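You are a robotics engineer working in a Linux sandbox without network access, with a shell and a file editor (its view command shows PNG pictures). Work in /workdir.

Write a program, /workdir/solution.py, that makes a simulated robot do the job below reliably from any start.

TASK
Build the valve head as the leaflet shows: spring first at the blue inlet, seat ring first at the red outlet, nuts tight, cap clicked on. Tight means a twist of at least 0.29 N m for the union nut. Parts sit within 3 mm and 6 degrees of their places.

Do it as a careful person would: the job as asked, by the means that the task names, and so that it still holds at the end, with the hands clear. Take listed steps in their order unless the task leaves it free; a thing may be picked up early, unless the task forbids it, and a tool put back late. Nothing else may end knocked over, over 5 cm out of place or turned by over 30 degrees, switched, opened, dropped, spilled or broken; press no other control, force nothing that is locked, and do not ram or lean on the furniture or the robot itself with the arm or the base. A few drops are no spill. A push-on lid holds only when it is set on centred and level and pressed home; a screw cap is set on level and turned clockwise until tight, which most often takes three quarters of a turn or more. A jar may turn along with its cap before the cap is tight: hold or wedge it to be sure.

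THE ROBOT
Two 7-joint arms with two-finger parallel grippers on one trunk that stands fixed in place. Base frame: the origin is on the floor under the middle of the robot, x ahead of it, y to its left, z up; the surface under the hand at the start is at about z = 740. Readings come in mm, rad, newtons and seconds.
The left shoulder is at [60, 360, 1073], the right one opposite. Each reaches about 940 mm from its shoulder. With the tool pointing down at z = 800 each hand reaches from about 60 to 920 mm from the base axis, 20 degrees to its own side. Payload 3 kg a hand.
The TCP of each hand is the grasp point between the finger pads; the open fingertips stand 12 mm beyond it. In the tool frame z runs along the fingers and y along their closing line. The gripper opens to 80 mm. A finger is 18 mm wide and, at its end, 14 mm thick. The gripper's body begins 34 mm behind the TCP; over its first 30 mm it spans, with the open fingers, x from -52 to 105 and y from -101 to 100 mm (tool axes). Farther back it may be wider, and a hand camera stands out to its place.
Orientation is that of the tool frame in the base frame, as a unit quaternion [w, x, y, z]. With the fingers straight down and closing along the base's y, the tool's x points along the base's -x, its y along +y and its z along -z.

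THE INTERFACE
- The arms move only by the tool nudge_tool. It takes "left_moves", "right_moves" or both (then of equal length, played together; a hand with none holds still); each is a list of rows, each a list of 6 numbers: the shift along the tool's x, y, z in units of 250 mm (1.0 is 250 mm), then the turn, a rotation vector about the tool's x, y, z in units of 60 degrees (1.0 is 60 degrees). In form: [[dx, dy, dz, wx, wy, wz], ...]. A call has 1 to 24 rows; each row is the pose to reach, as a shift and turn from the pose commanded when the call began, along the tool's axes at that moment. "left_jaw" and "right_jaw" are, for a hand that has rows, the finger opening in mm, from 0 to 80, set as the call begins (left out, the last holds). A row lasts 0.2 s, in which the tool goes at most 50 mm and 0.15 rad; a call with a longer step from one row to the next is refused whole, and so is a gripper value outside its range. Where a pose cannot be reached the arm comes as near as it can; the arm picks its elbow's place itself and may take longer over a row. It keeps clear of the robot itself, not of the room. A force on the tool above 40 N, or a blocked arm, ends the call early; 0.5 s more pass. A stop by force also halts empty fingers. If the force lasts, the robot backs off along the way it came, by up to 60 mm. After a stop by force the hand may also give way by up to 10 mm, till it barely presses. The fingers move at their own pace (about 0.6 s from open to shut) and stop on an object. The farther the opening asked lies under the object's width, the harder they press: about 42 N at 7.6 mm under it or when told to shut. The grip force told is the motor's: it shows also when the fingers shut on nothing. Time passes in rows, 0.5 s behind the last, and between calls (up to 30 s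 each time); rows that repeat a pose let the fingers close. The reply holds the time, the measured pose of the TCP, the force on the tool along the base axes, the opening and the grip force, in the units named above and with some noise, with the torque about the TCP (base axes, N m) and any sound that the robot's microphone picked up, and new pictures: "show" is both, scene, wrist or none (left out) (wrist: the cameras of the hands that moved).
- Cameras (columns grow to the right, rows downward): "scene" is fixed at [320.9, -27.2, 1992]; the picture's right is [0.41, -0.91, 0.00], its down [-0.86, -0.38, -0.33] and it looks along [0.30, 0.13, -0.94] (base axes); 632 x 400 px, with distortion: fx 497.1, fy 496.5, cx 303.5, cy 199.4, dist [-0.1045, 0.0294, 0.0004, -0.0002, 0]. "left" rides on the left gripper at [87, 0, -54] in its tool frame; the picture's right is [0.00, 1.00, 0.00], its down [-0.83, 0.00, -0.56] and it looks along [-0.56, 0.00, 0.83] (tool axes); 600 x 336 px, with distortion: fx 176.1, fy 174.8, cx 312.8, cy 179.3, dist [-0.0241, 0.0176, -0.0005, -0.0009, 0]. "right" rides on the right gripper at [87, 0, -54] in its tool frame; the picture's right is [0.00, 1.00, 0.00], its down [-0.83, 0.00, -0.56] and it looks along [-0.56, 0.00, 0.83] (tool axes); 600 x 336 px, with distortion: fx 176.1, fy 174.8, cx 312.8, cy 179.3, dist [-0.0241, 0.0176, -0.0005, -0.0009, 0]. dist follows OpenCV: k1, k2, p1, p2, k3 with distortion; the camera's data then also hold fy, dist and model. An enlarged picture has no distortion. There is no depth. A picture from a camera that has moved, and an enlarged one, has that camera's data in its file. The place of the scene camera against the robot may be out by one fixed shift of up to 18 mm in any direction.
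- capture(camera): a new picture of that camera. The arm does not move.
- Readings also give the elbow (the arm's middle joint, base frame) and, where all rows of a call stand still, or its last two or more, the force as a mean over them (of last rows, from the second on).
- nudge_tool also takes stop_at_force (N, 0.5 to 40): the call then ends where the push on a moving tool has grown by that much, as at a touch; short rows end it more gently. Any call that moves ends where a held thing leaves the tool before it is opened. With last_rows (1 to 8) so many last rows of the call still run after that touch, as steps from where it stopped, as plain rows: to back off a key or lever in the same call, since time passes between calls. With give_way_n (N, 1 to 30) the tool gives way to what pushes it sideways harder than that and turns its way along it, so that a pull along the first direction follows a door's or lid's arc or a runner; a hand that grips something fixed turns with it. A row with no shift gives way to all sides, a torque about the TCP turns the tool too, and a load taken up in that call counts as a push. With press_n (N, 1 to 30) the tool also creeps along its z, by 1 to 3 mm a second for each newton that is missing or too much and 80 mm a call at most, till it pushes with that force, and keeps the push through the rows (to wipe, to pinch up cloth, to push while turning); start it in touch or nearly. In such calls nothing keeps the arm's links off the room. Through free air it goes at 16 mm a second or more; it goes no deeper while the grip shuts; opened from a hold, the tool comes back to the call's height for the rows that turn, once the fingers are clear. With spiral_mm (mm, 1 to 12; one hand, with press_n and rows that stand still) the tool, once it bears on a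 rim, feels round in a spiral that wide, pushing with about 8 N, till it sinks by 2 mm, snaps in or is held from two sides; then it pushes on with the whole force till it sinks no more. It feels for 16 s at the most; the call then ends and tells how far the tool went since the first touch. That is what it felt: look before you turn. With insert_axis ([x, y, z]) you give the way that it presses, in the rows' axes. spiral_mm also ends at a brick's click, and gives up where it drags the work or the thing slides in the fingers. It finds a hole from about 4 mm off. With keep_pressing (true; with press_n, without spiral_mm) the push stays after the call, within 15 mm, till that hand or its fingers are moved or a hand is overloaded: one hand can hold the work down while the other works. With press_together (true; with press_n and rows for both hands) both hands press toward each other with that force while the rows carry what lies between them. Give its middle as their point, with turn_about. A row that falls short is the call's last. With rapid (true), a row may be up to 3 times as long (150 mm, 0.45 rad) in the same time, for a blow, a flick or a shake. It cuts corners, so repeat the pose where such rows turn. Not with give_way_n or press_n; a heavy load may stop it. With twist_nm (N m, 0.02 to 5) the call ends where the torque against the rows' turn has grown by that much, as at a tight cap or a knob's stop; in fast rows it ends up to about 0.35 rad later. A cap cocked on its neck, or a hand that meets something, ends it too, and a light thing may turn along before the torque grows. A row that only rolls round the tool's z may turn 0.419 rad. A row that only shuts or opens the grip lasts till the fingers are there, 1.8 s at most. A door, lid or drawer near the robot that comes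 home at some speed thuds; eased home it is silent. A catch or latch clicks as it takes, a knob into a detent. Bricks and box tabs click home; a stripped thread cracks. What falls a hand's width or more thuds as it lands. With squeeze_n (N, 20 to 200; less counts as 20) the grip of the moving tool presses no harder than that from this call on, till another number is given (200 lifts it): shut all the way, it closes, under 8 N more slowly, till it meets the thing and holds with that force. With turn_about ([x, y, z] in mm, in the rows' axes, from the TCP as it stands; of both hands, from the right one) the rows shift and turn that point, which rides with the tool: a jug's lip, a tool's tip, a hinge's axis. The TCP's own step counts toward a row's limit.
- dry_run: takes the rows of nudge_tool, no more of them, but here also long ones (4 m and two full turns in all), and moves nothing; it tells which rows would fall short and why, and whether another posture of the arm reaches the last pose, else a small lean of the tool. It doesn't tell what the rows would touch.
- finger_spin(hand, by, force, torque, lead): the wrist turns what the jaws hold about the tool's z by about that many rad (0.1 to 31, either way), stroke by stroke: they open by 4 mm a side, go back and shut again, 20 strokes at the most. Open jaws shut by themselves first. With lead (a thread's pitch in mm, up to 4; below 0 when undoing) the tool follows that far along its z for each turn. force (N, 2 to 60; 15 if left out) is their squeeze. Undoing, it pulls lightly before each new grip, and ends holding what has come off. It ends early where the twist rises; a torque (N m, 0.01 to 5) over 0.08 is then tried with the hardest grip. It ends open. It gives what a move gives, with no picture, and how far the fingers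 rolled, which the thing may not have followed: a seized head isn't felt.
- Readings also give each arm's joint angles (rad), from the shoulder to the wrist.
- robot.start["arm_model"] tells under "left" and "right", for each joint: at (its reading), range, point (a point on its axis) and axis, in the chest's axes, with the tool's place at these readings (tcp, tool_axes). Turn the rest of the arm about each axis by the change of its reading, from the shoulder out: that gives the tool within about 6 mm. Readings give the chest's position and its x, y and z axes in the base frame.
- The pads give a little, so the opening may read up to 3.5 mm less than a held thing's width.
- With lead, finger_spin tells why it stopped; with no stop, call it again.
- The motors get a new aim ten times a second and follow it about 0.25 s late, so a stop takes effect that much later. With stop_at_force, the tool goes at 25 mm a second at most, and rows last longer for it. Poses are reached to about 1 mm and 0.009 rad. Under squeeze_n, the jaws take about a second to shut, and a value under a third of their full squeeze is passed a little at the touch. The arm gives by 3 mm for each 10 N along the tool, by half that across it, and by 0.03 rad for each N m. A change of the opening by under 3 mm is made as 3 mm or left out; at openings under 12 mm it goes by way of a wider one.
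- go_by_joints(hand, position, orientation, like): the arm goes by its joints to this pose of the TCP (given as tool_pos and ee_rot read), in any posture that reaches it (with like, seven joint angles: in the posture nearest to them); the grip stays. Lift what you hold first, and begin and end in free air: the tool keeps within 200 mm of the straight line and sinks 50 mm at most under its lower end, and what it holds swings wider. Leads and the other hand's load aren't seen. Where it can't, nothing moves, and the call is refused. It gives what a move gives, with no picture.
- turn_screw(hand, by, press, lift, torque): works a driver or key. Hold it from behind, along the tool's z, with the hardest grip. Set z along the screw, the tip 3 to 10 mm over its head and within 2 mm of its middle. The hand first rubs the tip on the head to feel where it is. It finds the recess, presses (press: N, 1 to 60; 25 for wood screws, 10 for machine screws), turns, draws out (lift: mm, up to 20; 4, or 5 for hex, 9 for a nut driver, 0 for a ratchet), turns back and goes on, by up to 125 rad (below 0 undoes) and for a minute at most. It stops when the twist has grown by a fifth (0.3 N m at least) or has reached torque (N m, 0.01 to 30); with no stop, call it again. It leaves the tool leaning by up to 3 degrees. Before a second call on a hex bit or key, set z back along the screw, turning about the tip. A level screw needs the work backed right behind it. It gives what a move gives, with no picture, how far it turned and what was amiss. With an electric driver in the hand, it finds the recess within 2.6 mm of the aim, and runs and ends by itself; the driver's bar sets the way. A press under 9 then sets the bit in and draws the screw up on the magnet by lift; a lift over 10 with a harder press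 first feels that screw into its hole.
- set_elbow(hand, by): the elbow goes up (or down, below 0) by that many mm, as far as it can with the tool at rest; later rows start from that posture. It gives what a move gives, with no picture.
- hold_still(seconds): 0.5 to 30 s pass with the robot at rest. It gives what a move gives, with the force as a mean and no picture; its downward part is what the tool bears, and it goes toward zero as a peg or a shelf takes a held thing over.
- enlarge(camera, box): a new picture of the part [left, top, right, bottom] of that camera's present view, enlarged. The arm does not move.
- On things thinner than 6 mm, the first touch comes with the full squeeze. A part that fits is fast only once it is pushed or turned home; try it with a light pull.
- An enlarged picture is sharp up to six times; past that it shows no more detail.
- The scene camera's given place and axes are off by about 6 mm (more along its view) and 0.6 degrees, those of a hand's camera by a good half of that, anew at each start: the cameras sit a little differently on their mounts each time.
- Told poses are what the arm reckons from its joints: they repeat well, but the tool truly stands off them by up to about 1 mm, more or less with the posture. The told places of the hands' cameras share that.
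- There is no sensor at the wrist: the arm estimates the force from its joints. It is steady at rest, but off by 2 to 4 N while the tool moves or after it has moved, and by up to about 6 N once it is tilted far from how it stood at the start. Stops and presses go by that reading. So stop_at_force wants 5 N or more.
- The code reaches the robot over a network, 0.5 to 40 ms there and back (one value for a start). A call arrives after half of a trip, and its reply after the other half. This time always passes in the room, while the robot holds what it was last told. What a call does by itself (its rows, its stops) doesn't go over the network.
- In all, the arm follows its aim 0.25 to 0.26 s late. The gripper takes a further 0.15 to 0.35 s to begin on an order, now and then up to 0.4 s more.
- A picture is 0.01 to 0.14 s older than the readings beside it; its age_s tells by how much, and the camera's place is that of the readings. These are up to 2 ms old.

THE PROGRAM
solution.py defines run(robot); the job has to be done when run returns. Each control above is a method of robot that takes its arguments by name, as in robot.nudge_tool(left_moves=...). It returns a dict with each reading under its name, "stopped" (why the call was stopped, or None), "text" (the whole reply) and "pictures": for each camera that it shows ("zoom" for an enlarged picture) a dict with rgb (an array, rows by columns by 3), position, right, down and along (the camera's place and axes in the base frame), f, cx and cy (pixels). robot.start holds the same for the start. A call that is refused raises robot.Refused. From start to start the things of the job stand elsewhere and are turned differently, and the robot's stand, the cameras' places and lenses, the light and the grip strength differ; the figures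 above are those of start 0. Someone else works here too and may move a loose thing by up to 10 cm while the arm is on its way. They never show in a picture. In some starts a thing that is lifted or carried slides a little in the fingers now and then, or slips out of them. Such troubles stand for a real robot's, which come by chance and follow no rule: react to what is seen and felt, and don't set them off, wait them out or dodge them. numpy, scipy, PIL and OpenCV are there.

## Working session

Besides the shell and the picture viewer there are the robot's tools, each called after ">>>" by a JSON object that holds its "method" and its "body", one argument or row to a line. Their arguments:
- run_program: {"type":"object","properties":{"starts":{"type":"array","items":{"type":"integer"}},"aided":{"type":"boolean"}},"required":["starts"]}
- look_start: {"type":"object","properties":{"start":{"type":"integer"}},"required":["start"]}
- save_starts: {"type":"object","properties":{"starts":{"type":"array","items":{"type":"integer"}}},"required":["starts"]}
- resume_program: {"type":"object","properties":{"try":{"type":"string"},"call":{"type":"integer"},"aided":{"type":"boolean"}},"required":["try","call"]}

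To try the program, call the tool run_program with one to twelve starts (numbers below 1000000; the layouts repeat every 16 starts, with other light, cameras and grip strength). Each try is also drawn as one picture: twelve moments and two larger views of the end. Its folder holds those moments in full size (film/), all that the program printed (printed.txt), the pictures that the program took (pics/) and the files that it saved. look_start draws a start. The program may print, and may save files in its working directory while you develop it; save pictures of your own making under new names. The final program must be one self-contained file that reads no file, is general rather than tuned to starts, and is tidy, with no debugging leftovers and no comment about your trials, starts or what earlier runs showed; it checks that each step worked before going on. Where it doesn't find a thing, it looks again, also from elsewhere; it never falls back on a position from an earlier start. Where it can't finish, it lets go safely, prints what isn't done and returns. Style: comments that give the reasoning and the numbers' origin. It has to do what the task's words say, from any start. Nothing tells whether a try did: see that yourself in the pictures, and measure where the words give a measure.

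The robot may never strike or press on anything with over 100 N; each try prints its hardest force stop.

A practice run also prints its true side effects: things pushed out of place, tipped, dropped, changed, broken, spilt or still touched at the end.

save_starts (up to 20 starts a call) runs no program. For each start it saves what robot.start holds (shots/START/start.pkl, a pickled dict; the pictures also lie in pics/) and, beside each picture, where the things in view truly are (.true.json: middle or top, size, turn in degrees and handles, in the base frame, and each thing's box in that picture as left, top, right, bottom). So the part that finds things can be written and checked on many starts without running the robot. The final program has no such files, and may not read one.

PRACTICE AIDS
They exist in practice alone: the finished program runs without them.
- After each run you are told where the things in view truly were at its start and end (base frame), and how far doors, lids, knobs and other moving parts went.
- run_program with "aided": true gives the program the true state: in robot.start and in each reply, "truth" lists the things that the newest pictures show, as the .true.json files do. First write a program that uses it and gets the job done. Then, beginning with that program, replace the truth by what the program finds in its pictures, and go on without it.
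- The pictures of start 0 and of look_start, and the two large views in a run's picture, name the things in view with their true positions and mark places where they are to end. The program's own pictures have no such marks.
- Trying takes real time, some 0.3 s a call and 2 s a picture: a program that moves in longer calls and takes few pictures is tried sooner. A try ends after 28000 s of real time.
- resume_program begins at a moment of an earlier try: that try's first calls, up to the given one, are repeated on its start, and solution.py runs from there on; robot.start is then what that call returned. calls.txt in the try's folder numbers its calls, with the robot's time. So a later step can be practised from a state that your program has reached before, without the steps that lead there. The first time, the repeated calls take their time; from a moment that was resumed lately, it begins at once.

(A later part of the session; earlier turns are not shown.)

```bash
cd /workdir; cat src/b_robot.py src/c_bench.py
```

```text
# ---------------------------------------------------------------- the hands

DOWN = np.diag([-1.0, 1.0, -1.0])       # fingers down, closing along y, camera toward the robot
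TIP = 12.0                              # the fingertips stand this far beyond the TCP
CAMERA = np.array([87.0, 0.0, -54.0])


def posture(yaw, pitch=0.0):
    """The tool's axes, closing line level. A positive pitch lowers the camera's side."""
    return turn(UP * yaw) @ turn(-EY * pitch) @ DOWN


def slab(xs, ys, zs):
    """Points 5 mm apart over a box given as (from, to) along each axis."""
    return np.array(list(itertools.product(*(np.linspace(a, b, int((b - a) / 5) + 1) for a, b in (xs, ys, zs)))))


# What of the hand can meet something from above or from the side, in the tool frame: the
# gripper's bar, its box, the camera with its bracket, and the wrist.
HULL = np.vstack([slab((-22, 22), (-101, 101), (-34, -34)), slab((-33, 33), (-102, 102), (-60, -60)),
                  slab((-53, -33), (-18, 18), (-45, -45)), slab((-53, -53), (-18, 18), (-90, -50)),
                  slab((66, 106), (-17, 17), (-38, -38)), slab((108, 108), (-17, 17), (-75, -40)),
                  slab((33, 66), (-10, 10), (-70, -70)), *(circle(r, z, 40)[0] for r, z in ((55, -120), (75, -200)))])


def fingers(gap):
    """Points on the fingertips and, wider, on the fingers' backs."""
    one = np.vstack([slab((-9, 9), (0, 15), (TIP, TIP)), slab((-10, 10), (16, 26), (-15, -15))]) + EY * gap / 2
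    return np.vstack([one, one * [1, -1, 1]])


class Rig:
    """The robot, its newest readings and the sounds it has heard."""

    def __init__(self, robot):
        self.robot, self.reading, self.heard = robot, robot.start, ""

    def call(self, name, **arguments):
        reply = getattr(self.robot, name)(**arguments)
        if "left_tool_pos" in reply:
            self.reading = reply
        self.heard += "".join(line for line in reply["text"].splitlines() if line.startswith("heard"))
        return reply


class Hand:
    """One arm with its gripper and camera."""

    def __init__(self, rig, side):
        self.rig, self.side = rig, side
        self.sign = 1 if side == "left" else -1
        self.shoulder = np.array([60.0, 360.0 * self.sign, 1073.0])
        self.aim = self.at, self.axes       # the commanded pose, from which rows are reckoned
        picture = rig.robot.start["pictures"][side]
        self.lens = picture["f"], np.array([picture["cx"], picture["cy"]]), np.array(picture["rgb"].shape[1::-1])
        self.camera_axes = self.axes.T @ np.c_[picture["right"], picture["down"], picture["along"]]
        self.mount, self.calibrated = np.zeros(6), False
        self.mat = None                     # the mat's tint in this camera
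        self.load, self.load_gap = None, 0  # what it holds, in the tool frame, and at which opening

    def read(self, name):
        return np.array(self.rig.reading[f"{self.side}_{name}"], float)

    @property
    def at(self):
        return self.read("tool_pos")

    @property
    def axes(self):
        return Rotation.from_quat(np.roll(self.read("ee_rot"), -1)).as_matrix()

    @property
    def gap(self):
        return float(self.read("finger_gap"))

    @property
    def held(self):
        """The load in the base frame."""
        return Thing(self.load.shape, self.at + self.axes @ self.load.at, self.axes @ self.load.axes)

    @held.setter
    def held(self, thing):
        self.load = Thing(thing.shape, (thing.at - self.at) @ self.axes, self.axes.T @ thing.axes, thing.score)

    def outline(self, jaw=None):
        """Points on the hand and its load, in the tool frame, with the fingers as they are and will be."""
        points = [HULL, fingers(self.gap), fingers(self.gap if jaw is None else jaw)]
        if self.load:
            shape = self.load.shape
            points += [self.load.placed(circle(r, -shape.height / 2, 16)[0]) for r in (shape.radius, shape.radius / 2)]
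        return np.vstack(points)

    # The last joint stands at about (yaw - bearing from the shoulder), mirrored for the right
    # arm, and runs from -209 to 119 degrees. Paths are laid in that angle so as never to wrap.
    def split(self, at, axes):
        """A tool orientation as the last joint's angle and a lean (a level rotation vector)."""
        lean = turn_onto(-UP, axes[:, 2])
        roll = self.sign * (heading(-lean.T @ axes[:, 0]) - heading(at - self.shoulder))
        return (roll + 225) % 360 - 225, turn_of(lean)

    def join(self, at, roll, lean):
        return turn(lean) @ posture(self.sign * roll + heading(at - self.shoulder))

    def reaches(self, at, axes):
        """From the arm's links: the wrist lies 207 mm behind the TCP and 88 mm to the side,
        and at most 719 mm from the shoulder. Some 10 mm and 20 degrees are kept in hand."""
        z = axes[:, 2]
        flange = at - 207 * z - self.shoulder
        wrist = flange - 88 * unit(flange - (flange @ z) * z)
        return 230 < norm(wrist) < 708 and -188 < self.split(at, axes)[0] < 98

    def line(self, start, end, step=45.0, turn_step=8.0):
        """The poses of a straight move, one to a row."""
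        (roll0, lean0), (roll1, lean1) = self.split(*start), self.split(*end)
        swing = abs(roll1 - roll0) + norm(lean1 - lean0) + angle(level(start[0] - self.shoulder),
                                                                 level(end[0] - self.shoulder))
        count = int(max(norm(end[0] - start[0]) / step, swing / turn_step)) + 1
        poses = []
        for share in np.arange(1, count + 1) / count:
            at = start[0] + share * (end[0] - start[0])
            poses.append((at, self.join(at, roll0 + share * (roll1 - roll0), lean0 + share * (lean1 - lean0))))
        return poses

    def play(self, poses, trust=0.3, jaw=None, **options):
        """Run through the poses; False if the move was stopped.

        The commanded pose is not told, so it is reckoned, and drawn toward the measured one by
        the share `trust`. In touch that is 0, or the arm's give would be asked for again and again.
        """
        if jaw is not None:
            options[f"{self.side}_jaw"] = float(jaw)
        for first in range(0, len(poses), 24):
            (at, axes), part = self.aim, poses[first:first + 24]
            rows = [np.r_[(p - at) @ axes / 250, turn_of(axes.T @ r) / 60].tolist() for p, r in part]
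            reply = self.rig.call("nudge_tool", **{f"{self.side}_moves": rows}, **options)
            if reply["stopped"]:
                self.aim = self.at, self.axes
                return False
            at, axes = part[-1]
            self.aim = at + trust * (self.at - at), turn(trust * turn_of(self.axes @ axes.T)) @ axes
        return True

    def tuck(self, slack):
        """Swing the elbow in if it has strayed by more than `slack` degrees of the first joint.

        Rolling the tool lets the elbow drift sideways, and a wall stands some 70 mm from it.
        The first joint is held up to 10 degrees off the wrist's bearing, to the side that
        brings the elbow inward: that changes with the lean of the upper arm (second joint).
        """
        joints = np.degrees(self.read("joint angles"))
        bearing = -self.sign * heading(self.at - 207 * self.axes[:, 2] - self.shoulder)
        error = bearing + np.clip(joints[1] / 3, -10, 10) - joints[0]
        if abs(error) > slack:
            like = joints + error * np.array([1, 0, -1.1, 0, joints[1] / 45, 0, -abs(joints[1]) / 80])
            self.rig.call("go_by_joints", hand=self.side, position=self.aim[0].tolist(), like=np.radians(like).tolist(),
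                          orientation=np.roll(Rotation.from_matrix(self.aim[1]).as_quat(), 1).tolist())

    def sweep(self, way):
        """Follow the corners of a way through free air, minding the elbow, the more so far out."""
        poses = [pose for leg in zip([self.aim, *way], way) for pose in self.line(*leg, 35, 8)]
        for first in range(0, len(poses), 9):
            part = poses[first:first + 9]
            self.tuck(6 if max(self.sign * at[1] for at, _ in part) > 150 else 20)
            if not self.play(part):
                return False
        return True

    def move(self, at, axes=None, step=45.0, turn_step=8.0, **options):
        """A straight move, with one more row to come to rest in."""
        poses = self.line(self.aim, (at, self.aim[1] if axes is None else axes), step, turn_step)
        return self.play(poses + poses[-1:], **options)

    def feel(self, at, axes=None, step=4.0, force=7.0, trust=0.3):
        """A slow move that ends at a touch (the force reading is off by up to 4 N while moving)."""
        return self.move(at, axes, step, trust=trust, stop_at_force=force)

    def settle(self, at, axes, within=0.6):
        """Joint friction leaves the tool up to 1 mm off its aim: correct that in small moves."""
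        for _ in range(5):
            if norm(level(at - self.at)) < within and abs(at[2] - self.at[2]) < 1:
                break
            self.move(at, axes, trust=0.6)

    def open(self, gap):
        for _ in range(3):
            if abs(self.gap - gap) > 3:     # the gripper makes no smaller change
                self.play([self.aim] * 2, trust=0, jaw=gap)

    def shut(self, force):
        """Close with that force and wait till the fingers stand."""
        for _ in range(4):
            self.play([self.aim] * 2, trust=0, jaw=0, squeeze_n=force)
            if self.read("grip_force") > 10:
                break

    def look(self, point, radius):
        """An enlarged picture that takes in `radius` mm round the point."""
        f, middle, size = self.lens
        q = ((point - self.at) @ self.axes - CAMERA) @ self.camera_axes
        half = np.array([1.8, 1.0]) * np.clip(f * radius * norm(q) / q[2] ** 2, 28, size[1] / 2.1)
        centre = np.clip(middle + f * q[:2] / q[2], half, size - half)
        reply = self.rig.call("enlarge", camera=self.side, box=np.r_[centre - half, centre + half].tolist())
        return View(reply["pictures"]["zoom"], self.mount, self.mat, Thing(Fingers(self.gap), self.at, self.axes))


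def viewpoint(target, axes, distance, slant):
    """Where the TCP must be for the camera to see the target `slant` degrees off the fingers'
    direction. The picture is free from -9 degrees to 47, where the fingertips begin."""
    return target - axes @ (CAMERA + distance * (turn(-EY * slant) @ UP))


# ---------------------------------------------------------------- the bench

def morph(mask, operation, size):
    return cv2.morphologyEx(mask.astype(np.uint8), operation, np.ones(size)) > 0


class Bench:
    """What is known of the bench, on a grid of 2 mm: its height, its free mat, the things on it."""
    CORNER, CELL, SIZE = np.array([200.0, -700.0]), 2.0, (500, 700)

    def __init__(self):
        self.top = 740.0        # as told, till a fingertip has measured it
        self.loose = []
        self.stacks = {}        # by colour: the port, then what has been fitted to it
        self.surveys = {}       # by hand: its newest pictures of the whole bench
        self.places = np.dstack(np.meshgrid(*map(np.arange, self.SIZE), indexing="ij")) * self.CELL + self.CORNER
        self.tall = np.zeros(self.SIZE)             # the height of leaflets and walls
        self.clutter = np.zeros(self.SIZE, bool)    # where something else lies on the mat
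        self.edge = np.zeros(self.SIZE, bool)       # before the bench's front edge

    @property
    def fitted(self):
        return [thing for stack in self.stacks.values() for thing in stack]

    def neighbours(self, thing):
        """The other things that may hide a part of this one."""
        return [other for other in self.loose + self.fitted if other is not thing and norm(other.at - thing.at) < 130]

    def cell(self, points):
        index = np.round((points[..., :2] - self.CORNER) / self.CELL).astype(int)
        return tuple(np.moveaxis(index.clip(0, np.array(self.SIZE) - 1), -1, 0))

    def distance(self, point):
        return np.hypot(self.places[..., 0] - point[0], self.places[..., 1] - point[1])

    def from_above(self, view, colour, height):
        """The view's mask of that colour, laid on the cells at that height over the bench."""
        return view.sample(view.paint(colour), np.dstack([self.places, np.full(self.SIZE, self.top + height)]))

    def chart(self):
        """Mark what is not mat. Areas broader than the body (90 mm) are leaflets, walls or unseen."""
        mat = sum(self.from_above(view, "mat", 0) for views in self.surveys.values() for view in views) > 0.6
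        mat = morph(mat, cv2.MORPH_OPEN, (3, 3))
        flat = morph(mat, cv2.MORPH_CLOSE, (1, 11))     # closes over the strips of tape
        broad = morph(~flat, cv2.MORPH_OPEN, (45, 45))
        # Before the bench's front edge there is only air. A leaflet leans back from its foot by
        # about 25 degrees, so a broad thing is taken to rise by 2.4 mm for each mm behind its front.
        behind_edge = (np.cumsum(flat, 0) > 20) | (flat.sum(0) <= 20)
        self.tall = np.minimum(np.cumsum(broad & behind_edge, 0) * self.CELL * 2.4, 330) * broad
        self.clutter = ~mat
        self.clutter[broad & ~behind_edge] = False
        self.edge = ~behind_edge

    def find(self, shape, views, lift=0.0, colour=None):
        """Things of that shape with their foot `lift` over the bench, the best match first.

        Places where the colour lies in a ring of the right size, and not round about it, are
        tried against the outline in the two nearest views, each alone: that needs no calibration.
        """
        radius, height = shape.face
        rings = [abs(np.hypot(*np.indices((41, 41)) - 20) * self.CELL - r) < 2.5 for r in (radius, shape.radius + 8)]
        kernel = rings[0] / rings[0].sum() - rings[1] / rings[1].sum()
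        share = np.max([cv2.filter2D(self.from_above(view, colour or shape.colour, lift + height), -1, kernel)
                        for view in views], axis=0) * (self.tall == 0) * (self.body(4) <= self.top + lift)
        found = []
        for _ in range(12):
            if share.max() < 0.06:
                break
            guess = Thing(shape, [*self.places.reshape(-1, 2)[share.argmax()], self.top + lift + shape.height / 2])
            share[self.distance(guess.at) < shape.radius + 6] = 0
            brim = guess.placed(circle(shape.radius, height - shape.height / 2, 12)[0])
            clear = [view for view in views if view.unhidden(brim, self.fitted).mean() > 0.7]
            matches = []
            for view in sorted(clear, key=lambda view: norm(view.eye - guess.at))[:2]:
                matches.append(search(guess, [view], 8, self.fitted, step=1.0))
                matches[-1].score *= min(1, 2 * colour_share(matches[-1], view, self.fitted))
            if matches:
                best = max(matches, key=lambda thing: thing.score)
                found.append(Thing(shape, best.at, best.axes, np.mean([best.score] + [m.score for m in matches])))
        return sorted(found, key=lambda thing: -thing.score)

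    def find_body(self, views):
        """The two ports, by their coloured bands; they stand 92 mm apart. False if not seen."""
        stacks, self.stacks = self.stacks, {}
        pairs = [pair for pair in itertools.product(*(self.find(PORT, views, 0, c)[:3] for c in ("blue", "red")))
                 if abs(norm(pair[0].at - pair[1].at) - 92) < 8]
        self.stacks = stacks
        if not pairs:
            return False
        for colour, port in zip(("blue", "red"), max(pairs, key=lambda pair: pair[0].score + pair[1].score)):
            self.shift(self.stacks.setdefault(colour, [port]), port.at - self.stacks[colour][0].at)
        return True

    @staticmethod
    def shift(stack, by):
        for thing in stack:
            thing.at = thing.at + by

    def take_stock(self, views, wanted):
        """List the loose parts anew; `wanted` holds the shape of each part still to be fitted."""
        # The gaskets lie on a rack, 6 to 14 mm up. Where shapes compete for a place, the larger
        # has an advantage: the hole of a nut may pass for a ball, but not the other way round.
        found = [thing for shape in set(wanted) for lift in ((11, 0) if shape is GASKET else (0,))
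                 for thing in self.find(shape, views, lift) if thing.score > 0.4]
        found.sort(key=lambda thing: -thing.score - 0.01 * max(thing.shape.radius, 18))
        found += [thing for thing in self.loose if not any(view.shows(thing.at, 30) for view in views)]
        self.loose = []
        for thing in found:
            if (sum(other.shape is thing.shape for other in self.loose) < wanted.count(thing.shape)
                    and all(norm(level(thing.at - other.at)) > 0.8 * (thing.shape.radius + other.shape.radius)
                            for other in self.loose)):
                self.loose.append(thing)
        self.clutter &= self.body(22) == self.top
        for thing in self.loose:
            self.clutter &= self.distance(thing.at) > thing.shape.radius + 10

    def body(self, margin=0):
        """Height map of the body: a block 148 by 54 by 26 mm with a stub of 14 mm at one side."""
        heights = np.full(self.SIZE, self.top)
        if self.stacks:
            blue, red = (stack[0].at[:2] for stack in self.stacks.values())
            x, y = unit(red - blue)
            u, v = np.moveaxis(abs((self.places - (blue + red) / 2) @ [[x, -y], [y, x]]) - margin, 2, 0)
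            heights[(u < 74) & (v < 27) | (u < 13) & (v < 41)] += 26
        return heights

    def heights(self, margin, clutter=70, without=None):
        """Height map with everything widened by the margin. What isn't known is as tall as the
        tallest things on the bench, the ports and the valves next door."""
        heights = np.maximum(self.body(), self.top + np.maximum(self.tall, clutter * self.clutter))
        for thing in self.loose + self.fitted:
            if thing is not without:
                under = self.distance(thing.at) < thing.shape.radius + 1
                heights[under] = np.maximum(heights[under], thing.at[2] + thing.shape.height / 2)
        size = 2 * round(margin / self.CELL) + 1
        return cv2.dilate(heights.astype(np.float32), cv2.getStructuringElement(cv2.MORPH_ELLIPSE, (size, size)))

    def overlap(self, heights, at, axes, points):
        """How far a tool with these points would have to rise to be clear."""
        points = points @ axes.T + at
        return float((heights[self.cell(points)] - points[:, 2]).max())
```

```bash
cd /workdir; cat src/a_vision.py src/z_debug.py; cat dev/ctx.sh; ls dev
```

```text
import collections
import itertools

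import cv2
import numpy as np
from scipy import ndimage
from scipy.optimize import least_squares
from scipy.spatial.transform import Rotation

EX, EY, UP = np.eye(3)


def turn(degrees):
    """Rotation matrix (or a stack of them) from a rotation vector in degrees."""
    return Rotation.from_rotvec(np.asarray(degrees, float), degrees=True).as_matrix()


def turn_of(matrix):
    """Rotation vector in degrees of a rotation matrix."""
    return Rotation.from_matrix(matrix).as_rotvec(degrees=True)


def turn_onto(a, b):
    """The shortest rotation that takes the unit vector a onto b."""
    axis = np.cross(a, b)
    return turn(unit(axis) * angle(a, b))


def norm(v):
    return np.linalg.norm(v, axis=-1)


def unit(v):
    return v / np.maximum(norm(v), 1e-9)[..., None]


def angle(a, b):
    return float(np.degrees(np.arccos(np.clip(unit(a) @ unit(b), -1, 1))))


def level(v):
    """A vector without its height."""
    return v * np.array([1.0, 1.0, 0.0])


def heading(v):
    return float(np.degrees(np.arctan2(v[1], v[0])))


def toward(degrees):
    return turn(UP * degrees) @ EX


def circle(radius, height, count):
    """Points and tangents of a level circle about the z axis."""
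    a = np.arange(count) * 2 * np.pi / count
    c, s = np.cos(a), np.sin(a)
    return np.c_[radius * c, radius * s, np.full(count, height)], np.c_[-s, c, 0 * a]


# ---------------------------------------------------------------- the parts' shapes

class Turned:
    """A part that is round about its z axis, with the origin half way up.

    `section` is its half section as (radius, height over the foot), anticlockwise; a third
    number marks the corners that show as a circle in a picture. `face` is the radius and
    height at which its colour shows from above. `narrowed` scales it along its y.
    """
    feature = "edge"
    CELL = 0.25

    def __init__(self, name, colour, face, section, narrowed=1.0):
        self.name, self.colour, self.face, self.section = name, colour, face, section
        self.scale = np.array([1, narrowed, 1])
        corners = np.array([c[:2] for c in section], float)
        self.radius, self.height = corners.max(0)
        drawn = np.zeros((int(self.height / self.CELL) + 9, int(self.radius / self.CELL) + 9), np.uint8)
        cv2.fillPoly(drawn, [np.round(corners / self.CELL + [0, 4]).astype(np.int32)], 1)
        # Pared by half a millimetre, so that a surface does not hide its own edges.
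        self.solid = cv2.erode(drawn, np.ones((5, 5), np.uint8)) > 0
        corners -= [0, self.height / 2]
        rims = [circle(r, z, max(16, int(2.2 * r))) for (r, z), c in zip(corners, section) if len(c) > 2]
        self.rim, self.rim_along = map(np.vstack, zip(*rims))
        self.walls, skin, facing = [], [], []
        for (r0, z0), (r1, z1) in zip(corners, np.roll(corners, -1, 0)):
            if z1 - z0 > 5 and abs(r1 - r0) < 1:
                self.walls += [((r0 + r1) / 2, z) for z in np.arange(z0 + 1.5, z1 - 1, 3)]
            if np.hypot(r1 - r0, z1 - z0) > 3 and r0 + r1 > 0:
                skin.append(circle((r0 + r1) / 2, (z0 + z1) / 2, 12)[0])
                facing.append(unit(circle(z1 - z0, r0 - r1, 12)[0]))
        self.skin, self.facing = np.vstack(skin), np.vstack(facing)

    def outline(self, eye):
        """Points and tangents of the lines to be expected from `eye` (own frame)."""
        points, along = [self.rim], [self.rim_along]
        for r, z in self.walls:
            if np.hypot(*eye[:2]) > 2 * r:
                a = np.arctan2(eye[1], eye[0]) + np.array([1, -1]) * np.arccos(r / np.hypot(*eye[:2]))
                points.append(np.c_[r * np.cos(a), r * np.sin(a), [z, z]])
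                along.append([UP, UP])
        return np.vstack(points) * self.scale, np.vstack(along) * self.scale

    def surface(self, eye):
        """Points and normals on its larger faces."""
        return self.skin * self.scale, self.facing

    def contains(self, points):
        col = (np.hypot(points[..., 0], points[..., 1] / self.scale[1]) / self.CELL + 0.5).astype(int)
        row = ((points[..., 2] + self.height / 2) / self.CELL + 4.5).astype(int)
        return self.solid[row.clip(0, len(self.solid) - 1), col.clip(0, self.solid.shape[1] - 1)]


class Ball:
    name, colour, face, feature, radius, height = "ball", "dark", (7, 11), "edge", 11.0, 22.0

    def outline(self, eye):
        points, along = circle(10.7, 1.0, 40)       # its dark outline looks 0.3 mm smaller than it is
        frame = turn_onto(UP, unit(eye))
        return points @ frame.T, along @ frame.T

    def surface(self, eye):
        points = circle(8.0, 7.5, 12)[0] @ turn_onto(UP, unit(eye)).T
        return points, unit(points)

    def contains(self, points):
        return norm(points) < self.radius - 0.5


class Spring:
    """A barrel spring of 6.5 turns. Its wire shows as a bright line, not as two edges."""
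    name, colour, face, feature, radius, height = "spring", "wire", (12, 11), "line", 15.0, 21.0

    def __init__(self):
        t = np.linspace(0, 6.5, 170)
        r = np.interp(np.minimum(t, 6.5 - t), [0.9, 2.0], [10.35, 14.05])
        z = np.interp(t, [0.7, 5.8], [-9.6, 9.6])
        self.wire = np.c_[r * np.cos(2 * np.pi * t), r * np.sin(2 * np.pi * t), z]
        self.along = unit(np.gradient(self.wire, axis=0))

    def outline(self, eye):
        return self.wire, self.along

    def surface(self, eye):
        return self.wire[::5], unit(eye - self.wire[::5])

    def contains(self, points):
        return np.zeros(points.shape[:-1], bool)


class Fingers:
    """The two fingers in the tool frame, as things that hide what lies behind them."""

    def __init__(self, gap):
        self.gap = gap

    def contains(self, points):
        side = np.abs(points[..., 1]) - self.gap / 2
        return (np.abs(points[..., 0]) < 10) & (side > 0.3) & (side < 25) & (points[..., 2] < 13)


# The sizes were measured in enlarged pictures of the parts, to about 0.1 mm.
SPRING, BALL = Spring(), Ball()
RING = Turned("seat ring", "white", (11.5, 12), [
    (7.4, 1.7, 1), (8.9, 0), (14.3, 0), (15, 0.9, 1), (15, 11.1, 1), (14.3, 12), (8.9, 12), (7.4, 10.3, 1)])
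GASKET = Turned("gasket", "red", (15, 4), [
    (11.9, 0.6, 1), (12.4, 0), (17.4, 0), (18, 0.6, 1), (18, 3.4, 1), (17.4, 4), (12.4, 4), (11.9, 3.4, 1)])
OVAL = Turned("gasket", "red", GASKET.face, GASKET.section, narrowed=25 / 36)     # as the fingers squash it
TAIL = Turned("hose tail", "metal", (14, 7), [
    (6.9, 0, 1), (17.9, 0, 1), (17.9, 7, 1), (10.1, 7, 1), (10.1, 40), (9, 44.4, 1), (8.5, 45), (6.9, 44.8, 1)])
NOZZLE = Turned("nozzle", "metal", (14, 7), [
    (3.9, 0, 1), (17.9, 0, 1), (17.9, 7, 1), (9.5, 7, 1), (9.5, 25, 1), (6, 28), (5.9, 52.8, 1), (5.2, 54),
    (3.9, 53.8, 1)])
NUT = Turned("union nut", "metal", (19, 18), [
    (22.3, 0, 1), (26, 0), (27, 1, 1), (27, 17), (26.1, 18, 1), (11.45, 17.6, 1), (11.45, 14), (22.3, 14)])
CAP = Turned("cap", "yellow", (6, 20), [
    (6.4, 0, 1), (9.5, 0, 1), (9.5, 18.3, 1), (8.1, 20, 1), (0, 20), (0, 15.5), (6.4, 15.5)])
PORT = Turned("port", "metal", (22, 32), [
    (5.85, 0), (22, 0), (22, 25), (22.01, 38), (22, 65.1), (21.3, 66, 1), (19.5, 66, 1), (18.4, 64.8, 1), (18.4, 60),
    (16.6, 60, 1), (15.4, 58.8, 1), (15.4, 14), (5.85, 14)])
PORT.walls = []         # its polished side mirrors the mat and shows no outline


class Thing:
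    """A shape at a place: its middle and its axes in the base frame, and how well it matched."""

    def __init__(self, shape, at, axes=np.eye(3), score=0.0):
        self.shape, self.at, self.axes, self.score = shape, np.array(at, float), axes, score

    @property
    def axis(self):
        return self.axes[:, 2]

    @property
    def tilt(self):
        return angle(self.axis, UP)

    @property
    def top(self):
        return self.at + self.axis * self.shape.height / 2

    @property
    def foot(self):
        return self.at - self.axis * self.shape.height / 2

    def own(self, points):
        return (points - self.at) @ self.axes

    def placed(self, points):
        return points @ self.axes.T + self.at


# ---------------------------------------------------------------- pictures

MAT_TINT = np.array([-0.26, -0.11])     # log(R/G) and log(B/G) of the green mat, less those of grey


def tint(rgb):
    """log(R/G), log(B/G) and log(G): a colour cast or the exposure only shifts these."""
    r, g, b = np.moveaxis(np.log(cv2.GaussianBlur(rgb.astype(np.float32), (0, 0), 0.8) + 4), 2, 0)
    return np.dstack([r - g, b - g, g])


class View:
    """An enlarged picture (it has no distortion) and the camera that took it."""

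    def __init__(self, picture, mount, mat, fingers):
        self.rgb, self.f = picture["rgb"], picture["f"]
        self.middle = np.array([picture["cx"], picture["cy"]])
        u, _, vt = np.linalg.svd(np.c_[picture["right"], picture["down"], picture["along"]])
        self.told = np.array(picture["position"], float), u @ vt
        self.mat, self.fingers, self.fields = mat, fingers, {}
        self.correct(mount)

    def correct(self, mount):
        """Apply the camera's error on its mount: shift (mm) and turn (degrees) in its own axes."""
        at, axes = self.told
        self.eye, self.axes = at + axes @ mount[:3], axes @ turn(mount[3:])

    def pixel(self, points):
        q = (points - self.eye) @ self.axes
        return self.middle + self.f * q[..., :2] / np.maximum(q[..., 2:], 1.0)

    def shows(self, points, margin=2):
        p = self.pixel(points)
        return ((p > margin) & (p < np.array(self.rgb.shape[1::-1]) - 1 - margin)).all(-1)

    def scale(self, point):
        """Pixels to the millimetre at that point."""
        return self.f / max((point - self.eye) @ self.axes[:, 2], 1.0)

    def sample(self, image, points):
        """The image's values at a (rows, columns, 3) array of points."""
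        return cv2.remap(image, self.pixel(points).astype(np.float32), None, cv2.INTER_LINEAR)

    def unhidden(self, points, things):
        """Which points are in the picture, with none of the things and no finger before them."""
        rays = points[:, None] + unit(self.eye - points)[:, None] * np.arange(0.8, 64, 1.2)[:, None]
        seen = self.shows(points)
        for thing in (*things, self.fingers):
            seen &= ~thing.shape.contains(thing.own(rays)).any(1)
        return seen

    def paint(self, colour):
        """Mask of the pixels of that colour, judged against the mat's tint in this camera."""
        if colour not in self.fields:
            shade = tint(self.rgb)
            red, blue = np.moveaxis(shade[..., :2] - self.mat + MAT_TINT, 2, 0)
            is_mat = np.hypot(red - MAT_TINT[0], blue - MAT_TINT[1]) < 0.13
            light = shade[..., 2] - np.median(shade[..., 2][is_mat] if is_mat.mean() > 0.05 else shade[..., 2])
            grey = (np.hypot(red, blue) < 0.2) & ~is_mat
            masks = dict(mat=is_mat, metal=grey & (light > -0.5), wire=grey, white=grey & (light > 0.3),
                         dark=grey & (light < -0.35), red=(red > 0.5) & (red > -blue),
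                         yellow=(blue < -0.6) & (red < 0.45), blue=(blue > 0.3) & (red < -0.2))
            self.fields.update({name: mask.astype(np.float32) for name, mask in masks.items()})
        return self.fields[colour]

    def lines(self, feature):
        """Thin lines of weight 0 to 1 as complex numbers, with twice their normal's angle.

        Doubling the angle makes light-to-dark and dark-to-light alike, as it must be for
        polished metal, and lets unordered clutter cancel out.
        """
        image = cv2.GaussianBlur(np.sqrt(self.rgb.astype(np.float32) / 255 + 0.02), (0, 0), 0.9)
        if feature == "edge":
            square = ((cv2.Sobel(image, -1, 1, 0) + 1j * cv2.Sobel(image, -1, 0, 1)) ** 2).mean(2) / 64
            strength, slope = np.sqrt(np.abs(square)), np.sqrt(square) * 2e4
            thin = cv2.Canny(slope.real.astype(np.int16), slope.imag.astype(np.int16), 30, 30, L2gradient=True) > 0
        else:
            grey = cv2.GaussianBlur(image.mean(2), (0, 0), 0.7)
            xx, yy, xy = (cv2.Sobel(grey, -1, *order) / 4 for order in ((2, 0), (0, 2), (1, 1)))
            square = -(xx - yy + 2j * xy)
            strength = np.maximum(np.abs(square) - xx - yy, 0) / 2 * (xx + yy < 0)
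            across = np.exp(0.5j * np.angle(square))
            rows, cols = np.indices(grey.shape, np.float32)
            thin = np.all([strength >= cv2.remap(strength, cols + s * across.real, rows + s * across.imag,
                                                 cv2.INTER_LINEAR) for s in (1, -1)], axis=0)
        grain = np.percentile(np.sqrt(np.abs(square)) if feature == "edge" else np.abs(square), 30)
        weight = np.clip((strength - 2 * grain) / max(4 * grain, 0.008), 0, 1)
        return thin * weight * np.exp(1j * np.angle(square))

    def field(self, shape, blur):
        """The lines smeared by about `blur` pixels, scaled so that a clear one peaks at 1.

        For a part of a vivid colour, only the lines that touch this colour count."""
        vivid = shape.colour if shape.colour in ("red", "yellow") else None
        step = max(0, round(2 * np.log2(blur / 0.9)))
        key = shape.feature, vivid, step
        if shape.feature not in self.fields:
            lines = self.lines(shape.feature)
            self.fields[shape.feature] = np.dstack([lines.real, lines.imag]).astype(np.float32)
        if key not in self.fields:
            lines, sigma = self.fields[shape.feature], 0.9 * 2 ** (step / 2)
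            if vivid:
                lines = lines * cv2.dilate(self.paint(vivid), np.ones((7, 7)))[..., None]
            self.fields[key] = cv2.GaussianBlur(lines, (0, 0), sigma) * 2.5 * sigma
        return self.fields[key]


class Matcher:
    """Scores small moves of a thing: the share of its visible outline that the views confirm."""

    def __init__(self, thing, views, others=()):
        self.thing, self.seen = thing, []
        for view in views:
            points, along = thing.shape.outline(thing.own(view.eye))
            points, along = thing.placed(points), along @ thing.axes.T
            keep = view.unhidden(points, [thing, *others])
            if keep.sum() >= 12:
                points = points[keep]
                x, y = unit(view.pixel(points + 0.05 * along[keep]) - view.pixel(points)).T
                self.seen.append((view, points - thing.at, np.c_[y * y - x * x, -2 * x * y]))

    def scores(self, moves, blur):
        """`moves` are rows of a shift (mm) and a turn about the middle (degrees); blur in mm."""
        total, count = np.zeros(len(moves)), 1e-9
        turns = turn(moves[:, 3:]).transpose(0, 2, 1) if moves[:, 3:].any() else np.eye(3)
        for view, points, normal in self.seen:
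            field = view.field(self.thing.shape, blur * view.scale(self.thing.at))
            found = view.sample(field, points @ turns + (self.thing.at + moves[:, :3])[:, None])
            total += np.minimum((found * normal).sum(2), 1).sum(1)
            count += len(points)
        return total / count

    def moved(self, move, score):
        return Thing(self.thing.shape, self.thing.at + move[:3], turn(move[3:]) @ self.thing.axes, float(score))


def colour_share(thing, view, others=()):
    """The share of the thing's visible faces that has its colour."""
    points, facing = thing.shape.surface(thing.own(view.eye))
    points, facing = thing.placed(points), facing @ thing.axes.T
    keep = view.unhidden(points, [thing, *others]) & ((unit(view.eye - points) * facing).sum(1) > 0.3)
    if thing.shape.colour == "metal" and thing.tilt < 30:
        keep &= facing[:, 2] > 0.8      # polished sides mirror the mat
    return float(view.sample(view.paint(thing.shape.colour), points[keep][None]).mean()) if keep.any() else 0.0


def shifts(*vectors):
    return [np.r_[v, 0, 0, 0] for v in vectors]


def turns(*vectors):
    return [np.r_[0, 0, 0, v] for v in vectors]


def search(thing, views, reach, others=(), plane=(EX, EY), step=0.8, spun=True):
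    """The best match on a grid of places round the thing. A spring that may have been spun
    about its axis is also tried all round."""
    ticks = np.arange(-round(reach / step), round(reach / step) + 1) * step
    grid = np.array(list(itertools.product(ticks, ticks))) @ np.array(shifts(*plane))
    best = []
    for spin in range(0, 360, 30 if thing.shape is SPRING and spun else 360):
        matcher = Matcher(Thing(thing.shape, thing.at, thing.axes @ turn(UP * spin)), views, others)
        scores = matcher.scores(grid, 0.7 * step)
        best.append(matcher.moved(grid[scores.argmax()], scores.max()))
    return max(best, key=lambda t: t.score)


def refine(thing, views, freedoms=(), others=(), plane=(EX, EY)):
    """Climb to the best match near the thing, in the plane and along the further freedoms.

    Each freedom is a move of the size by which the thing may be off. Random moves are drawn
    round the best ones so far, which copes with freedoms that look much alike in a picture.
    """
    moves = shifts(*(0.6 * v for v in plane)) + list(freedoms)
    if thing.shape is SPRING:
        moves += turns(12 * thing.axis)
    moves = np.array(moves)
    dice = np.random.default_rng(0)
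    spread = np.eye(len(moves))
    for blur in (0.7, 0.4, 0.22):
        matcher, middle = Matcher(thing, views, others), np.zeros(len(moves))
        for _ in range(4):
            trials = dice.multivariate_normal(middle, spread, 40 * len(moves))
            best = trials[np.argsort(-matcher.scores(trials @ moves, blur))[:len(trials) // 7]]
            spread = 0.3 * spread + (best - middle).T @ (best - middle) / len(best)
            middle = best.mean(0)
        thing = matcher.moved(middle @ moves, matcher.scores((middle @ moves)[None], 0.3)[0])
    return thing


# ================= DEV ONLY =================
import pickle, time, traceback, builtins
_log=open('log.txt','w'); _T0=time.time(); _tiles=[]; _rec=[]; _job=None; _ctx=['']
def dbg(*a):
    _log.write(' '.join(str(x) for x in a)+'\n'); _log.flush()
def print(*a):
    dbg('PRINT',*a); builtins.print(*a)
def _r(x,n=1): return np.round(np.asarray(x,float),n).tolist()
_NM={'spring':'valve spring','ball':'valve ball','seat ring':'seat ring','gasket':'red gasket','hose tail':'barbed hose tail','nozzle':'filling nozzle','union nut':'union nut','cap':'nozzle cap','port':'valve head body'}
_truth=[]; _seen={}; _elb=[0]
_call=Rig.call
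def _mycall(self,name,**k):
    t=time.time(); r=_call(self,name,**k)
    if r.get('truth') and name=='enlarge':
        _truth[:]=r['truth']
        for t in _truth:
            if t['name'] in _NM.values() and t['name']!='valve ball' and 8<t['tilt']<172:
                k=(t['name'],tuple(t['centre']))
                if k not in _seen: dbg('  TILTED',k,t['tilt'])
                _seen[k]=1
    if name=='go_by_joints':
        s=k['hand']; ex=[l[:110] for l in r['text'].split('\n') if not l.startswith(('left','right','chest','clock','stops so far','truth','hardest'))]
        dbg(f"    mv tuck t={r['clock']:.1f} p={r[s+'_tool_pos']} el {_r(r[s+'_elbow'],0)} {ex or ''}")
    if 'left_elbow' in r: _elb[0]=max(_elb[0],r['left_elbow'][1])
    if name=='nudge_tool':
        s='left' if 'left_moves' in k else 'right'
        ex=[l[:110] for l in r['text'].split('\n') if not l.startswith(('left','right','chest','clock','stops so far','truth','hardest'))]
        o={a:b for a,b in k.items() if 'moves' not in a}
        dbg(f"    mv {s[0]} t={r['clock']:.1f} n={len(k[s+'_moves'])} {o or ''} p={r[s+'_tool_pos']} gap {r[s+'_finger_gap']}/{r[s+'_grip_force']} F {r[s+'_ft_force']} Tz {r[s+'_torque'][2]} el {_r(r[s+'_elbow'],0)} {ex or ''}")
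    _mycall.n+=1
    return r
_mycall.n=0
Rig.call=_mycall
def _draw(v,t,others,size=300):
    half=t.shape.radius+10+t.shape.height/6
    c=v.pixel(t.at); k=size/(2*half*v.scale(t.at))
    M=np.array([[k,0,size/2-k*c[0]],[0,k,size/2-k*c[1]]]); im=cv2.warpAffine(v.rgb,M,(size,size),flags=cv2.INTER_CUBIC)
    for _,pts,_ in Matcher(t,[v],others).seen:
        for u in v.pixel(pts+t.at): cv2.circle(im,tuple(np.round((M@np.r_[u,1])*16).astype(int)),14,(255,0,255),-1,cv2.LINE_AA,4)
    return im
_refine=refine
def refine(thing,views,freedoms=(),others=(),plane=(EX,EY)):
    m=_refine(thing,views,freedoms,others,plane)
    tr=[t for t in _truth if t['name']==_NM[m.shape.name]]
    tr=min(tr,key=lambda t:norm(m.at-t['centre'])) if tr else None
    cs=colour_share(m,views[-1],others)
    dbg(f"  fit#{len(_tiles)} [{_ctx[-1]}] {m.shape.name} at {_r(m.at)} tilt {m.tilt:.1f} score {m.score:.2f} col {cs:.2f}", f"| err {_r(m.at-tr['centre'])} tilt {tr['tilt']}" if tr and m.shape is not PORT else '')
    im=_draw(views[-1],m,others); cv2.putText(im,f"{len(_tiles)} {_ctx[-1]} {m.score:.2f}",(3,14),0,0.5,(255,255,0),1); _tiles.append(im)
    v=views[-1]
    _rec.append(dict(ctx=_ctx[-1],shape=m.shape.name,start=(thing.at,thing.axes),end=(m.at,m.axes,m.score),others=[(o.shape.name,o.at.copy(),o.axes) for o in others],truth=tr,
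        view=dict(rgb=cv2.imencode('.png',v.rgb)[1],f=v.f,middle=v.middle,eye=v.eye,axes=v.axes,told=v.told,mat=v.mat,fingers=(v.fingers.shape.gap,v.fingers.at,v.fingers.axes))))
    return m
def _nm(x): return x if isinstance(x,str) else f'{x.shape.name} {x.colour}' if isinstance(x,Step) else getattr(x,'name',None)
def _wrap(name,post=None):
    f=getattr(Job,name)
    def g(self,*a,**k):
        _ctx.append(name)
        if name not in('check_load','align','calibrate'): dbg(f"> {name} {[_nm(x) for x in a if _nm(x)]} call {_mycall.n} real {time.time()-_T0:.0f}")
        try: r=f(self,*a,**k)
        finally: _ctx.pop()
        if post: post(self,r,*a)
        return r
    setattr(Job,name,g)
def _stock(self,*a): dbg('  loose',[(t.shape.name,_r(t.at,0),round(t.score,2)) for t in self.bench.loose]); dbg('  ports',{c:_r(s[0].at) for c,s in self.bench.stacks.items()},'top',self.bench.top)
for _n,_p in dict(begin=_stock,survey=None,calibrate=lambda s,r,m,*a:dbg('  mount',_r(s.hand.mount,2),'mark',_r(m.top,2)),touch=lambda s,r,*a:dbg('  top',s.bench.top),locate=None,
    plan=lambda s,g,t:dbg('  grip',g.hand.side,_r(g.at),'yaw',round(heading(-g.axes[:,0])),'pitch',g.pitch),examine=None,pick=None,
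    close_on=lambda s,r,*a:dbg('  load',_r(s.hand.load.at,2),'gap',s.hand.gap),check_load=lambda s,r:dbg('  load',_r(s.hand.load.at,2),s.ready),set_down=None,align=None,insert=None,screw=None,click=None,inspect=None,confirm=None,prod=None,centre=None,fit=None).items(): _wrap(_n,_p)
def _save():
    n=len(_tiles); cols=6
    for k in range(0,n,36):
        T=_tiles[k:k+36]; T=T+[np.zeros_like(T[0])]*(-len(T)%cols)
        cv2.imwrite(f'sheet{k//36}.jpg',np.vstack([np.hstack(T[i:i+cols]) for i in range(0,len(T),cols)])[...,::-1])
    pickle.dump(_rec,open('rec.pkl','wb'))
    if _job:
        b=_job.bench; h=b.heights(0)-b.top
        cv2.imwrite('map.png',np.clip(h*2,0,255).astype(np.uint8)[::-1,::-1])
def run(robot):
    global _job
    _job=Job(robot)
    try: _job.run()
    except Exception: print(traceback.format_exc()[-1500:])
    finally:
        try:
            if _truth and not _job.steps:
                h=_job.hand; c=np.mean([s[0].top for s in _job.bench.stacks.values()],axis=0); _job.view(c,posture(0),250,10,100)
                builtins.print('FINAL',[(t['name'][-6:],int(t['centre'][2]),t['tilt']) for t in _truth if norm(level(c-t['centre']))<60]); _job.park(h)
        except Exception as e: print(e)
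        _save(); dbg('elbow max',_elb[0],'calls',_mycall.n,'real',time.time()-_T0,'cpu',time.process_time())
#!/bin/bash
# ctx.sh run pattern before after [nth]
n=$(grep -n "$2" runs/$1/log.txt | sed -n "${5:-1}p" | cut -d: -f1)
sed -n "$((n-$3)),$((n+$4))p" runs/$1/log.txt | sed 's/ el \[[^]]*\]//; s/ real [0-9]*//; s/stopped in row/row/; s/ (left hand)//; s/the force on the tool changed by.*/FORCE/; s/{.stop_at_force.: [0-9.]*}/feel/; s/^ *//' | cut -c1-175
base.py
base2.py
cal6.npy
ctx.sh
e1.py
e10.py
e11.py
e12.py
e13.py
e14.py
e2.py
e3.py
e4.py
e5.py
e6.py
e7.py
e8.py
e9.py
g1.py
g2.py
g3.py
g4.py
geo.py
hx.py
hx2.py
ld.py
mont.py
t1.py
t2.py
t3.py
t4.py
t5.py
tiles.py
vis0.py
vt.py
x1.py
x2.py
x3.py
```

```bash
cd /workdir; sed -n 276,288p src/d_job.py; for s in 0 8 11 14; do echo == $s; grep -n "PRINT\|TILTED\|^> fit\|grip left\|grip right" runs/025_start$s/log.txt | cut -c1-150 | tail -50 | head -34; done
```

```text
            match = refine(match, views, freedoms, others)
            if match.score > 0.45:
                at, axes = hand.aim
                self.travel(at - 30 * unit(level(at - hand.shoulder)),
                            turn(UP * hand.sign * (50 if hand.split(at, axes)[0] < -40 else -50)) @ axes)
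                views.append(hand.look(match.at, shape.radius + 22))
                match = refine(match, views, freedoms, others)
            if match.foot[2] < self.bench.top + 2:
                match = refine(Thing(shape, level(match.at) + UP * (self.bench.top + shape.height / 2)), views)
        else:
            match = refine(search(thing, views, 14, others), views, (), others)
        if match.score < 0.45 or colour_share(match, views[0], others) < 0.4:
            self.forget(shape)
== 0
90:> fit ['spring blue'] call 73 real 60
94:  grip left [554.0, 158.0, 762.6] yaw -30 pitch 0
103:  grip left [554.1, 158.5, 762.6] yaw -30 pitch 0
134:> fit ['seat ring red'] call 97 real 75
138:  grip left [615.0, 116.0, 759.6] yaw -100 pitch 0
145:  grip left [614.5, 116.1, 759.6] yaw -100 pitch 0
176:> fit ['ball blue'] call 119 real 88
180:  grip left [714.0, 75.0, 758.6] yaw -10 pitch 0
187:  grip left [713.8, 74.6, 758.6] yaw -10 pitch 0
214:> fit ['ball red'] call 141 real 100
218:  grip left [680.0, 159.0, 758.6] yaw -70 pitch 0
227:  grip left [679.8, 160.2, 758.6] yaw -70 pitch 0
254:> fit ['seat ring blue'] call 165 real 112
258:  grip left [616.0, 207.0, 759.6] yaw -100 pitch 0
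265:  grip left [615.4, 207.9, 759.6] yaw -100 pitch 0
295:> fit ['spring red'] call 188 real 124
299:  grip left [739.0, 307.0, 762.6] yaw -100 pitch 0
307:  grip left [738.2, 307.9, 762.6] yaw -100 pitch 0
337:> fit ['gasket blue'] call 212 real 142
341:  grip left [835.3, 11.9, 766.0] yaw -40 pitch 25
351:  grip left [832.4, 15.6, 767.4] yaw -30 pitch 20
360:  TILTED ('red gasket', (834.0, 16.0, 752.0)) 15
366:PRINT Trying again: the gasket slipped out of the fingers.
377:  TILTED ('red gasket', (836.0, 15.0, 752.0)) 13
410:  grip left [838.7, 110.2, 764.7] yaw -10 pitch 10
422:  grip left [835.7, 113.4, 767.5] yaw -40 pitch 10
445:  grip left [744.0, 78.0, 752.3] yaw -120 pitch 0
456:  grip left [744.2, 78.2, 752.3] yaw -110 pitch 0
485:> fit ['gasket red'] call 330 real 207
489:  grip left [849.2, 14.4, 755.2] yaw 170 pitch -32
499:  grip left [837.3, 15.0, 762.5] yaw -40 pitch 25
516:  TILTED ('red gasket', (844.0, 15.0, 752.0)) 13
522:PRINT Trying again: the gasket slipped out of the fingers.
533:  TILTED ('red gasket', (844.0, 14.0, 752.0)) 13
== 8
440:  grip left [840.1, 38.7, 755.9] yaw -50 pitch 25
452:  grip left [829.0, 39.1, 765.2] yaw -150 pitch -32
469:PRINT Trying again: the rack is in the way of the fingers.
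473:  grip left [828.0, 37.6, 764.2] yaw 20 pitch 25
480:  TILTED ('red gasket', (828.0, 32.0, 753.0)) 18
486:  grip left [830.5, 31.7, 764.6] yaw 20 pitch 25
493:PRINT Trying again: the fingers met something above the gasket.
497:  grip left [829.4, 30.8, 762.5] yaw -10 pitch 20
507:  grip left [829.9, 30.8, 762.3] yaw -10 pitch 20
514:PRINT Trying again: the fingers met something above the gasket.
518:  grip left [829.5, 31.0, 762.8] yaw -180 pitch -20
530:  grip left [829.8, 30.9, 763.2] yaw -180 pitch -20
537:PRINT Trying again: the fingers met something above the gasket.
541:  grip left [829.8, 29.2, 763.1] yaw -60 pitch 25
552:  grip left [829.7, 29.9, 763.2] yaw -60 pitch 25
559:PRINT Trying again: the fingers met something above the gasket.
563:  grip left [830.6, 32.1, 764.9] yaw 20 pitch 25
574:  grip left [830.7, 31.7, 764.3] yaw 20 pitch 25
581:PRINT Trying again: the fingers met something above the gasket.
585:  grip left [829.9, 30.8, 761.6] yaw 150 pitch -20
599:  grip left [829.5, 30.6, 762.0] yaw 150 pitch -20
606:PRINT Trying again: the fingers met something above the gasket.
610:  grip left [829.8, 31.1, 763.0] yaw -180 pitch -20
619:  grip left [829.8, 30.9, 762.7] yaw -180 pitch -20
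626:PRINT Trying again: the fingers met something above the gasket.
630:  grip left [829.6, 30.7, 762.2] yaw -10 pitch 20
642:  grip left [829.8, 30.9, 762.3] yaw -10 pitch 20
649:PRINT Trying again: the fingers met something above the gasket.
653:  grip left [830.0, 29.6, 762.6] yaw -60 pitch 25
663:  grip left [829.9, 29.8, 763.0] yaw -60 pitch 25
670:PRINT Trying again: the fingers met something above the gasket.
674:  grip left [830.5, 32.0, 764.8] yaw 20 pitch 25
685:  grip left [830.6, 31.6, 764.4] yaw 20 pitch 25
692:PRINT Trying again: the fingers met something above the gasket.
== 11
466:> fit ['gasket blue'] call 323 real 193
470:  grip left [741.0, 2.0, 753.1] yaw -70 pitch 0
480:  grip left [738.5, 2.3, 759.8] yaw -20 pitch 0
486:PRINT Trying again: the fingers met something above the gasket.
490:  grip left [738.5, 2.1, 759.8] yaw -50 pitch 0
499:  grip left [738.7, 1.8, 759.2] yaw -100 pitch 0
515:PRINT Trying again: the rack is in the way of the fingers.
519:  grip left [738.4, 1.7, 759.2] yaw -70 pitch 0
528:  grip left [738.4, 2.2, 759.5] yaw -50 pitch 0
543:PRINT Trying again: the fingers did not close on the gasket as they should.
547:  grip left [738.4, 2.3, 759.5] yaw 10 pitch 0
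557:  grip left [738.4, 1.8, 759.6] yaw 10 pitch 0
564:PRINT Trying again: the fingers met something above the gasket.
568:  grip left [738.4, 1.8, 759.6] yaw 40 pitch 0
577:  grip left [738.4, 2.0, 759.4] yaw 40 pitch 0
594:PRINT Trying again: the rack is in the way of the fingers.
598:  grip left [738.5, 1.6, 759.4] yaw 70 pitch 0
607:  grip left [738.2, 1.6, 759.5] yaw 70 pitch 0
623:PRINT Trying again: the fingers did not close on the gasket as they should.
627:  grip left [738.0, 1.4, 759.5] yaw 150 pitch 0
641:  grip left [738.2, 1.6, 759.1] yaw -160 pitch 0
647:PRINT Trying again: the fingers met something above the gasket.
651:  grip left [738.1, 1.2, 759.1] yaw -130 pitch 0
660:  grip left [738.2, 1.4, 759.3] yaw -130 pitch 0
676:PRINT Trying again: the fingers did not close on the gasket as they should.
680:  grip left [738.3, 1.3, 759.3] yaw 170 pitch 0
690:  grip left [737.7, 2.2, 759.5] yaw 170 pitch 0
697:PRINT Trying again: the fingers met something above the gasket.
701:  grip left [737.7, 1.8, 759.5] yaw 170 pitch 0
710:  grip left [737.7, 2.0, 759.3] yaw -130 pitch 0
726:PRINT Trying again: the rack is in the way of the fingers.
730:  grip left [737.3, 2.0, 759.3] yaw -100 pitch 0
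739:  grip left [737.5, 2.3, 759.7] yaw -50 pitch 0
754:PRINT Trying again: the fingers did not close on the gasket as they should.
== 14
216:  grip left [654.1, -10.5, 759.6] yaw -60 pitch 0
243:> fit ['ball red'] call 159 real 99
247:  grip left [716.0, 13.0, 759.6] yaw -100 pitch 0
254:  grip left [716.5, 13.8, 759.6] yaw -100 pitch 0
281:> fit ['seat ring blue'] call 181 real 110
285:  grip left [749.0, 353.0, 760.6] yaw -70 pitch 0
294:  grip left [748.9, 353.3, 760.6] yaw -70 pitch 0
323:> fit ['spring red'] call 205 real 123
327:  grip left [776.0, 272.0, 763.6] yaw -70 pitch 0
334:  grip left [776.9, 271.9, 763.6] yaw -70 pitch 0
363:> fit ['gasket blue'] call 227 real 138
367:  grip left [835.8, 78.2, 766.2] yaw -40 pitch 15
377:  grip left [835.1, 78.2, 768.3] yaw -40 pitch 15
386:  TILTED ('red gasket', (833.0, 79.0, 754.0)) 19
392:PRINT Trying again: the gasket slipped out of the fingers.
403:  TILTED ('red gasket', (831.0, 80.0, 754.0)) 19
434:  grip left [838.7, 160.2, 765.7] yaw -10 pitch 10
448:  grip left [836.2, 161.1, 769.1] yaw -30 pitch 10
471:  grip left [788.0, 242.0, 753.3] yaw -20 pitch 0
480:  grip left [787.8, 241.7, 753.3] yaw -30 pitch 0
509:> fit ['gasket red'] call 343 real 200
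513:  grip left [832.8, 79.2, 766.2] yaw -40 pitch 15
522:  grip left [832.7, 79.4, 766.1] yaw -140 pitch -25
531:  TILTED ('red gasket', (831.0, 79.0, 755.0)) 20
537:  TILTED ('red gasket', (831.0, 79.0, 829.0)) 19
548:  grip left [706.0, 0.0, 753.3] yaw -20 pitch 0
559:  grip left [707.2, 1.7, 753.3] yaw -20 pitch 0
590:> fit ['hose tail blue'] call 394 real 228
594:  grip left [762.0, -55.2, 774.4] yaw -60 pitch 10
600:  grip left [762.2, -55.5, 774.4] yaw -60 pitch 10
621:  grip left [696.0, -18.0, 774.6] yaw -70 pitch 0
628:  grip left [695.1, -18.1, 774.6] yaw -70 pitch 0
655:> fit ['nozzle red'] call 433 real 252
659:PRINT Trying again: there is no room to take the nozzle.
```

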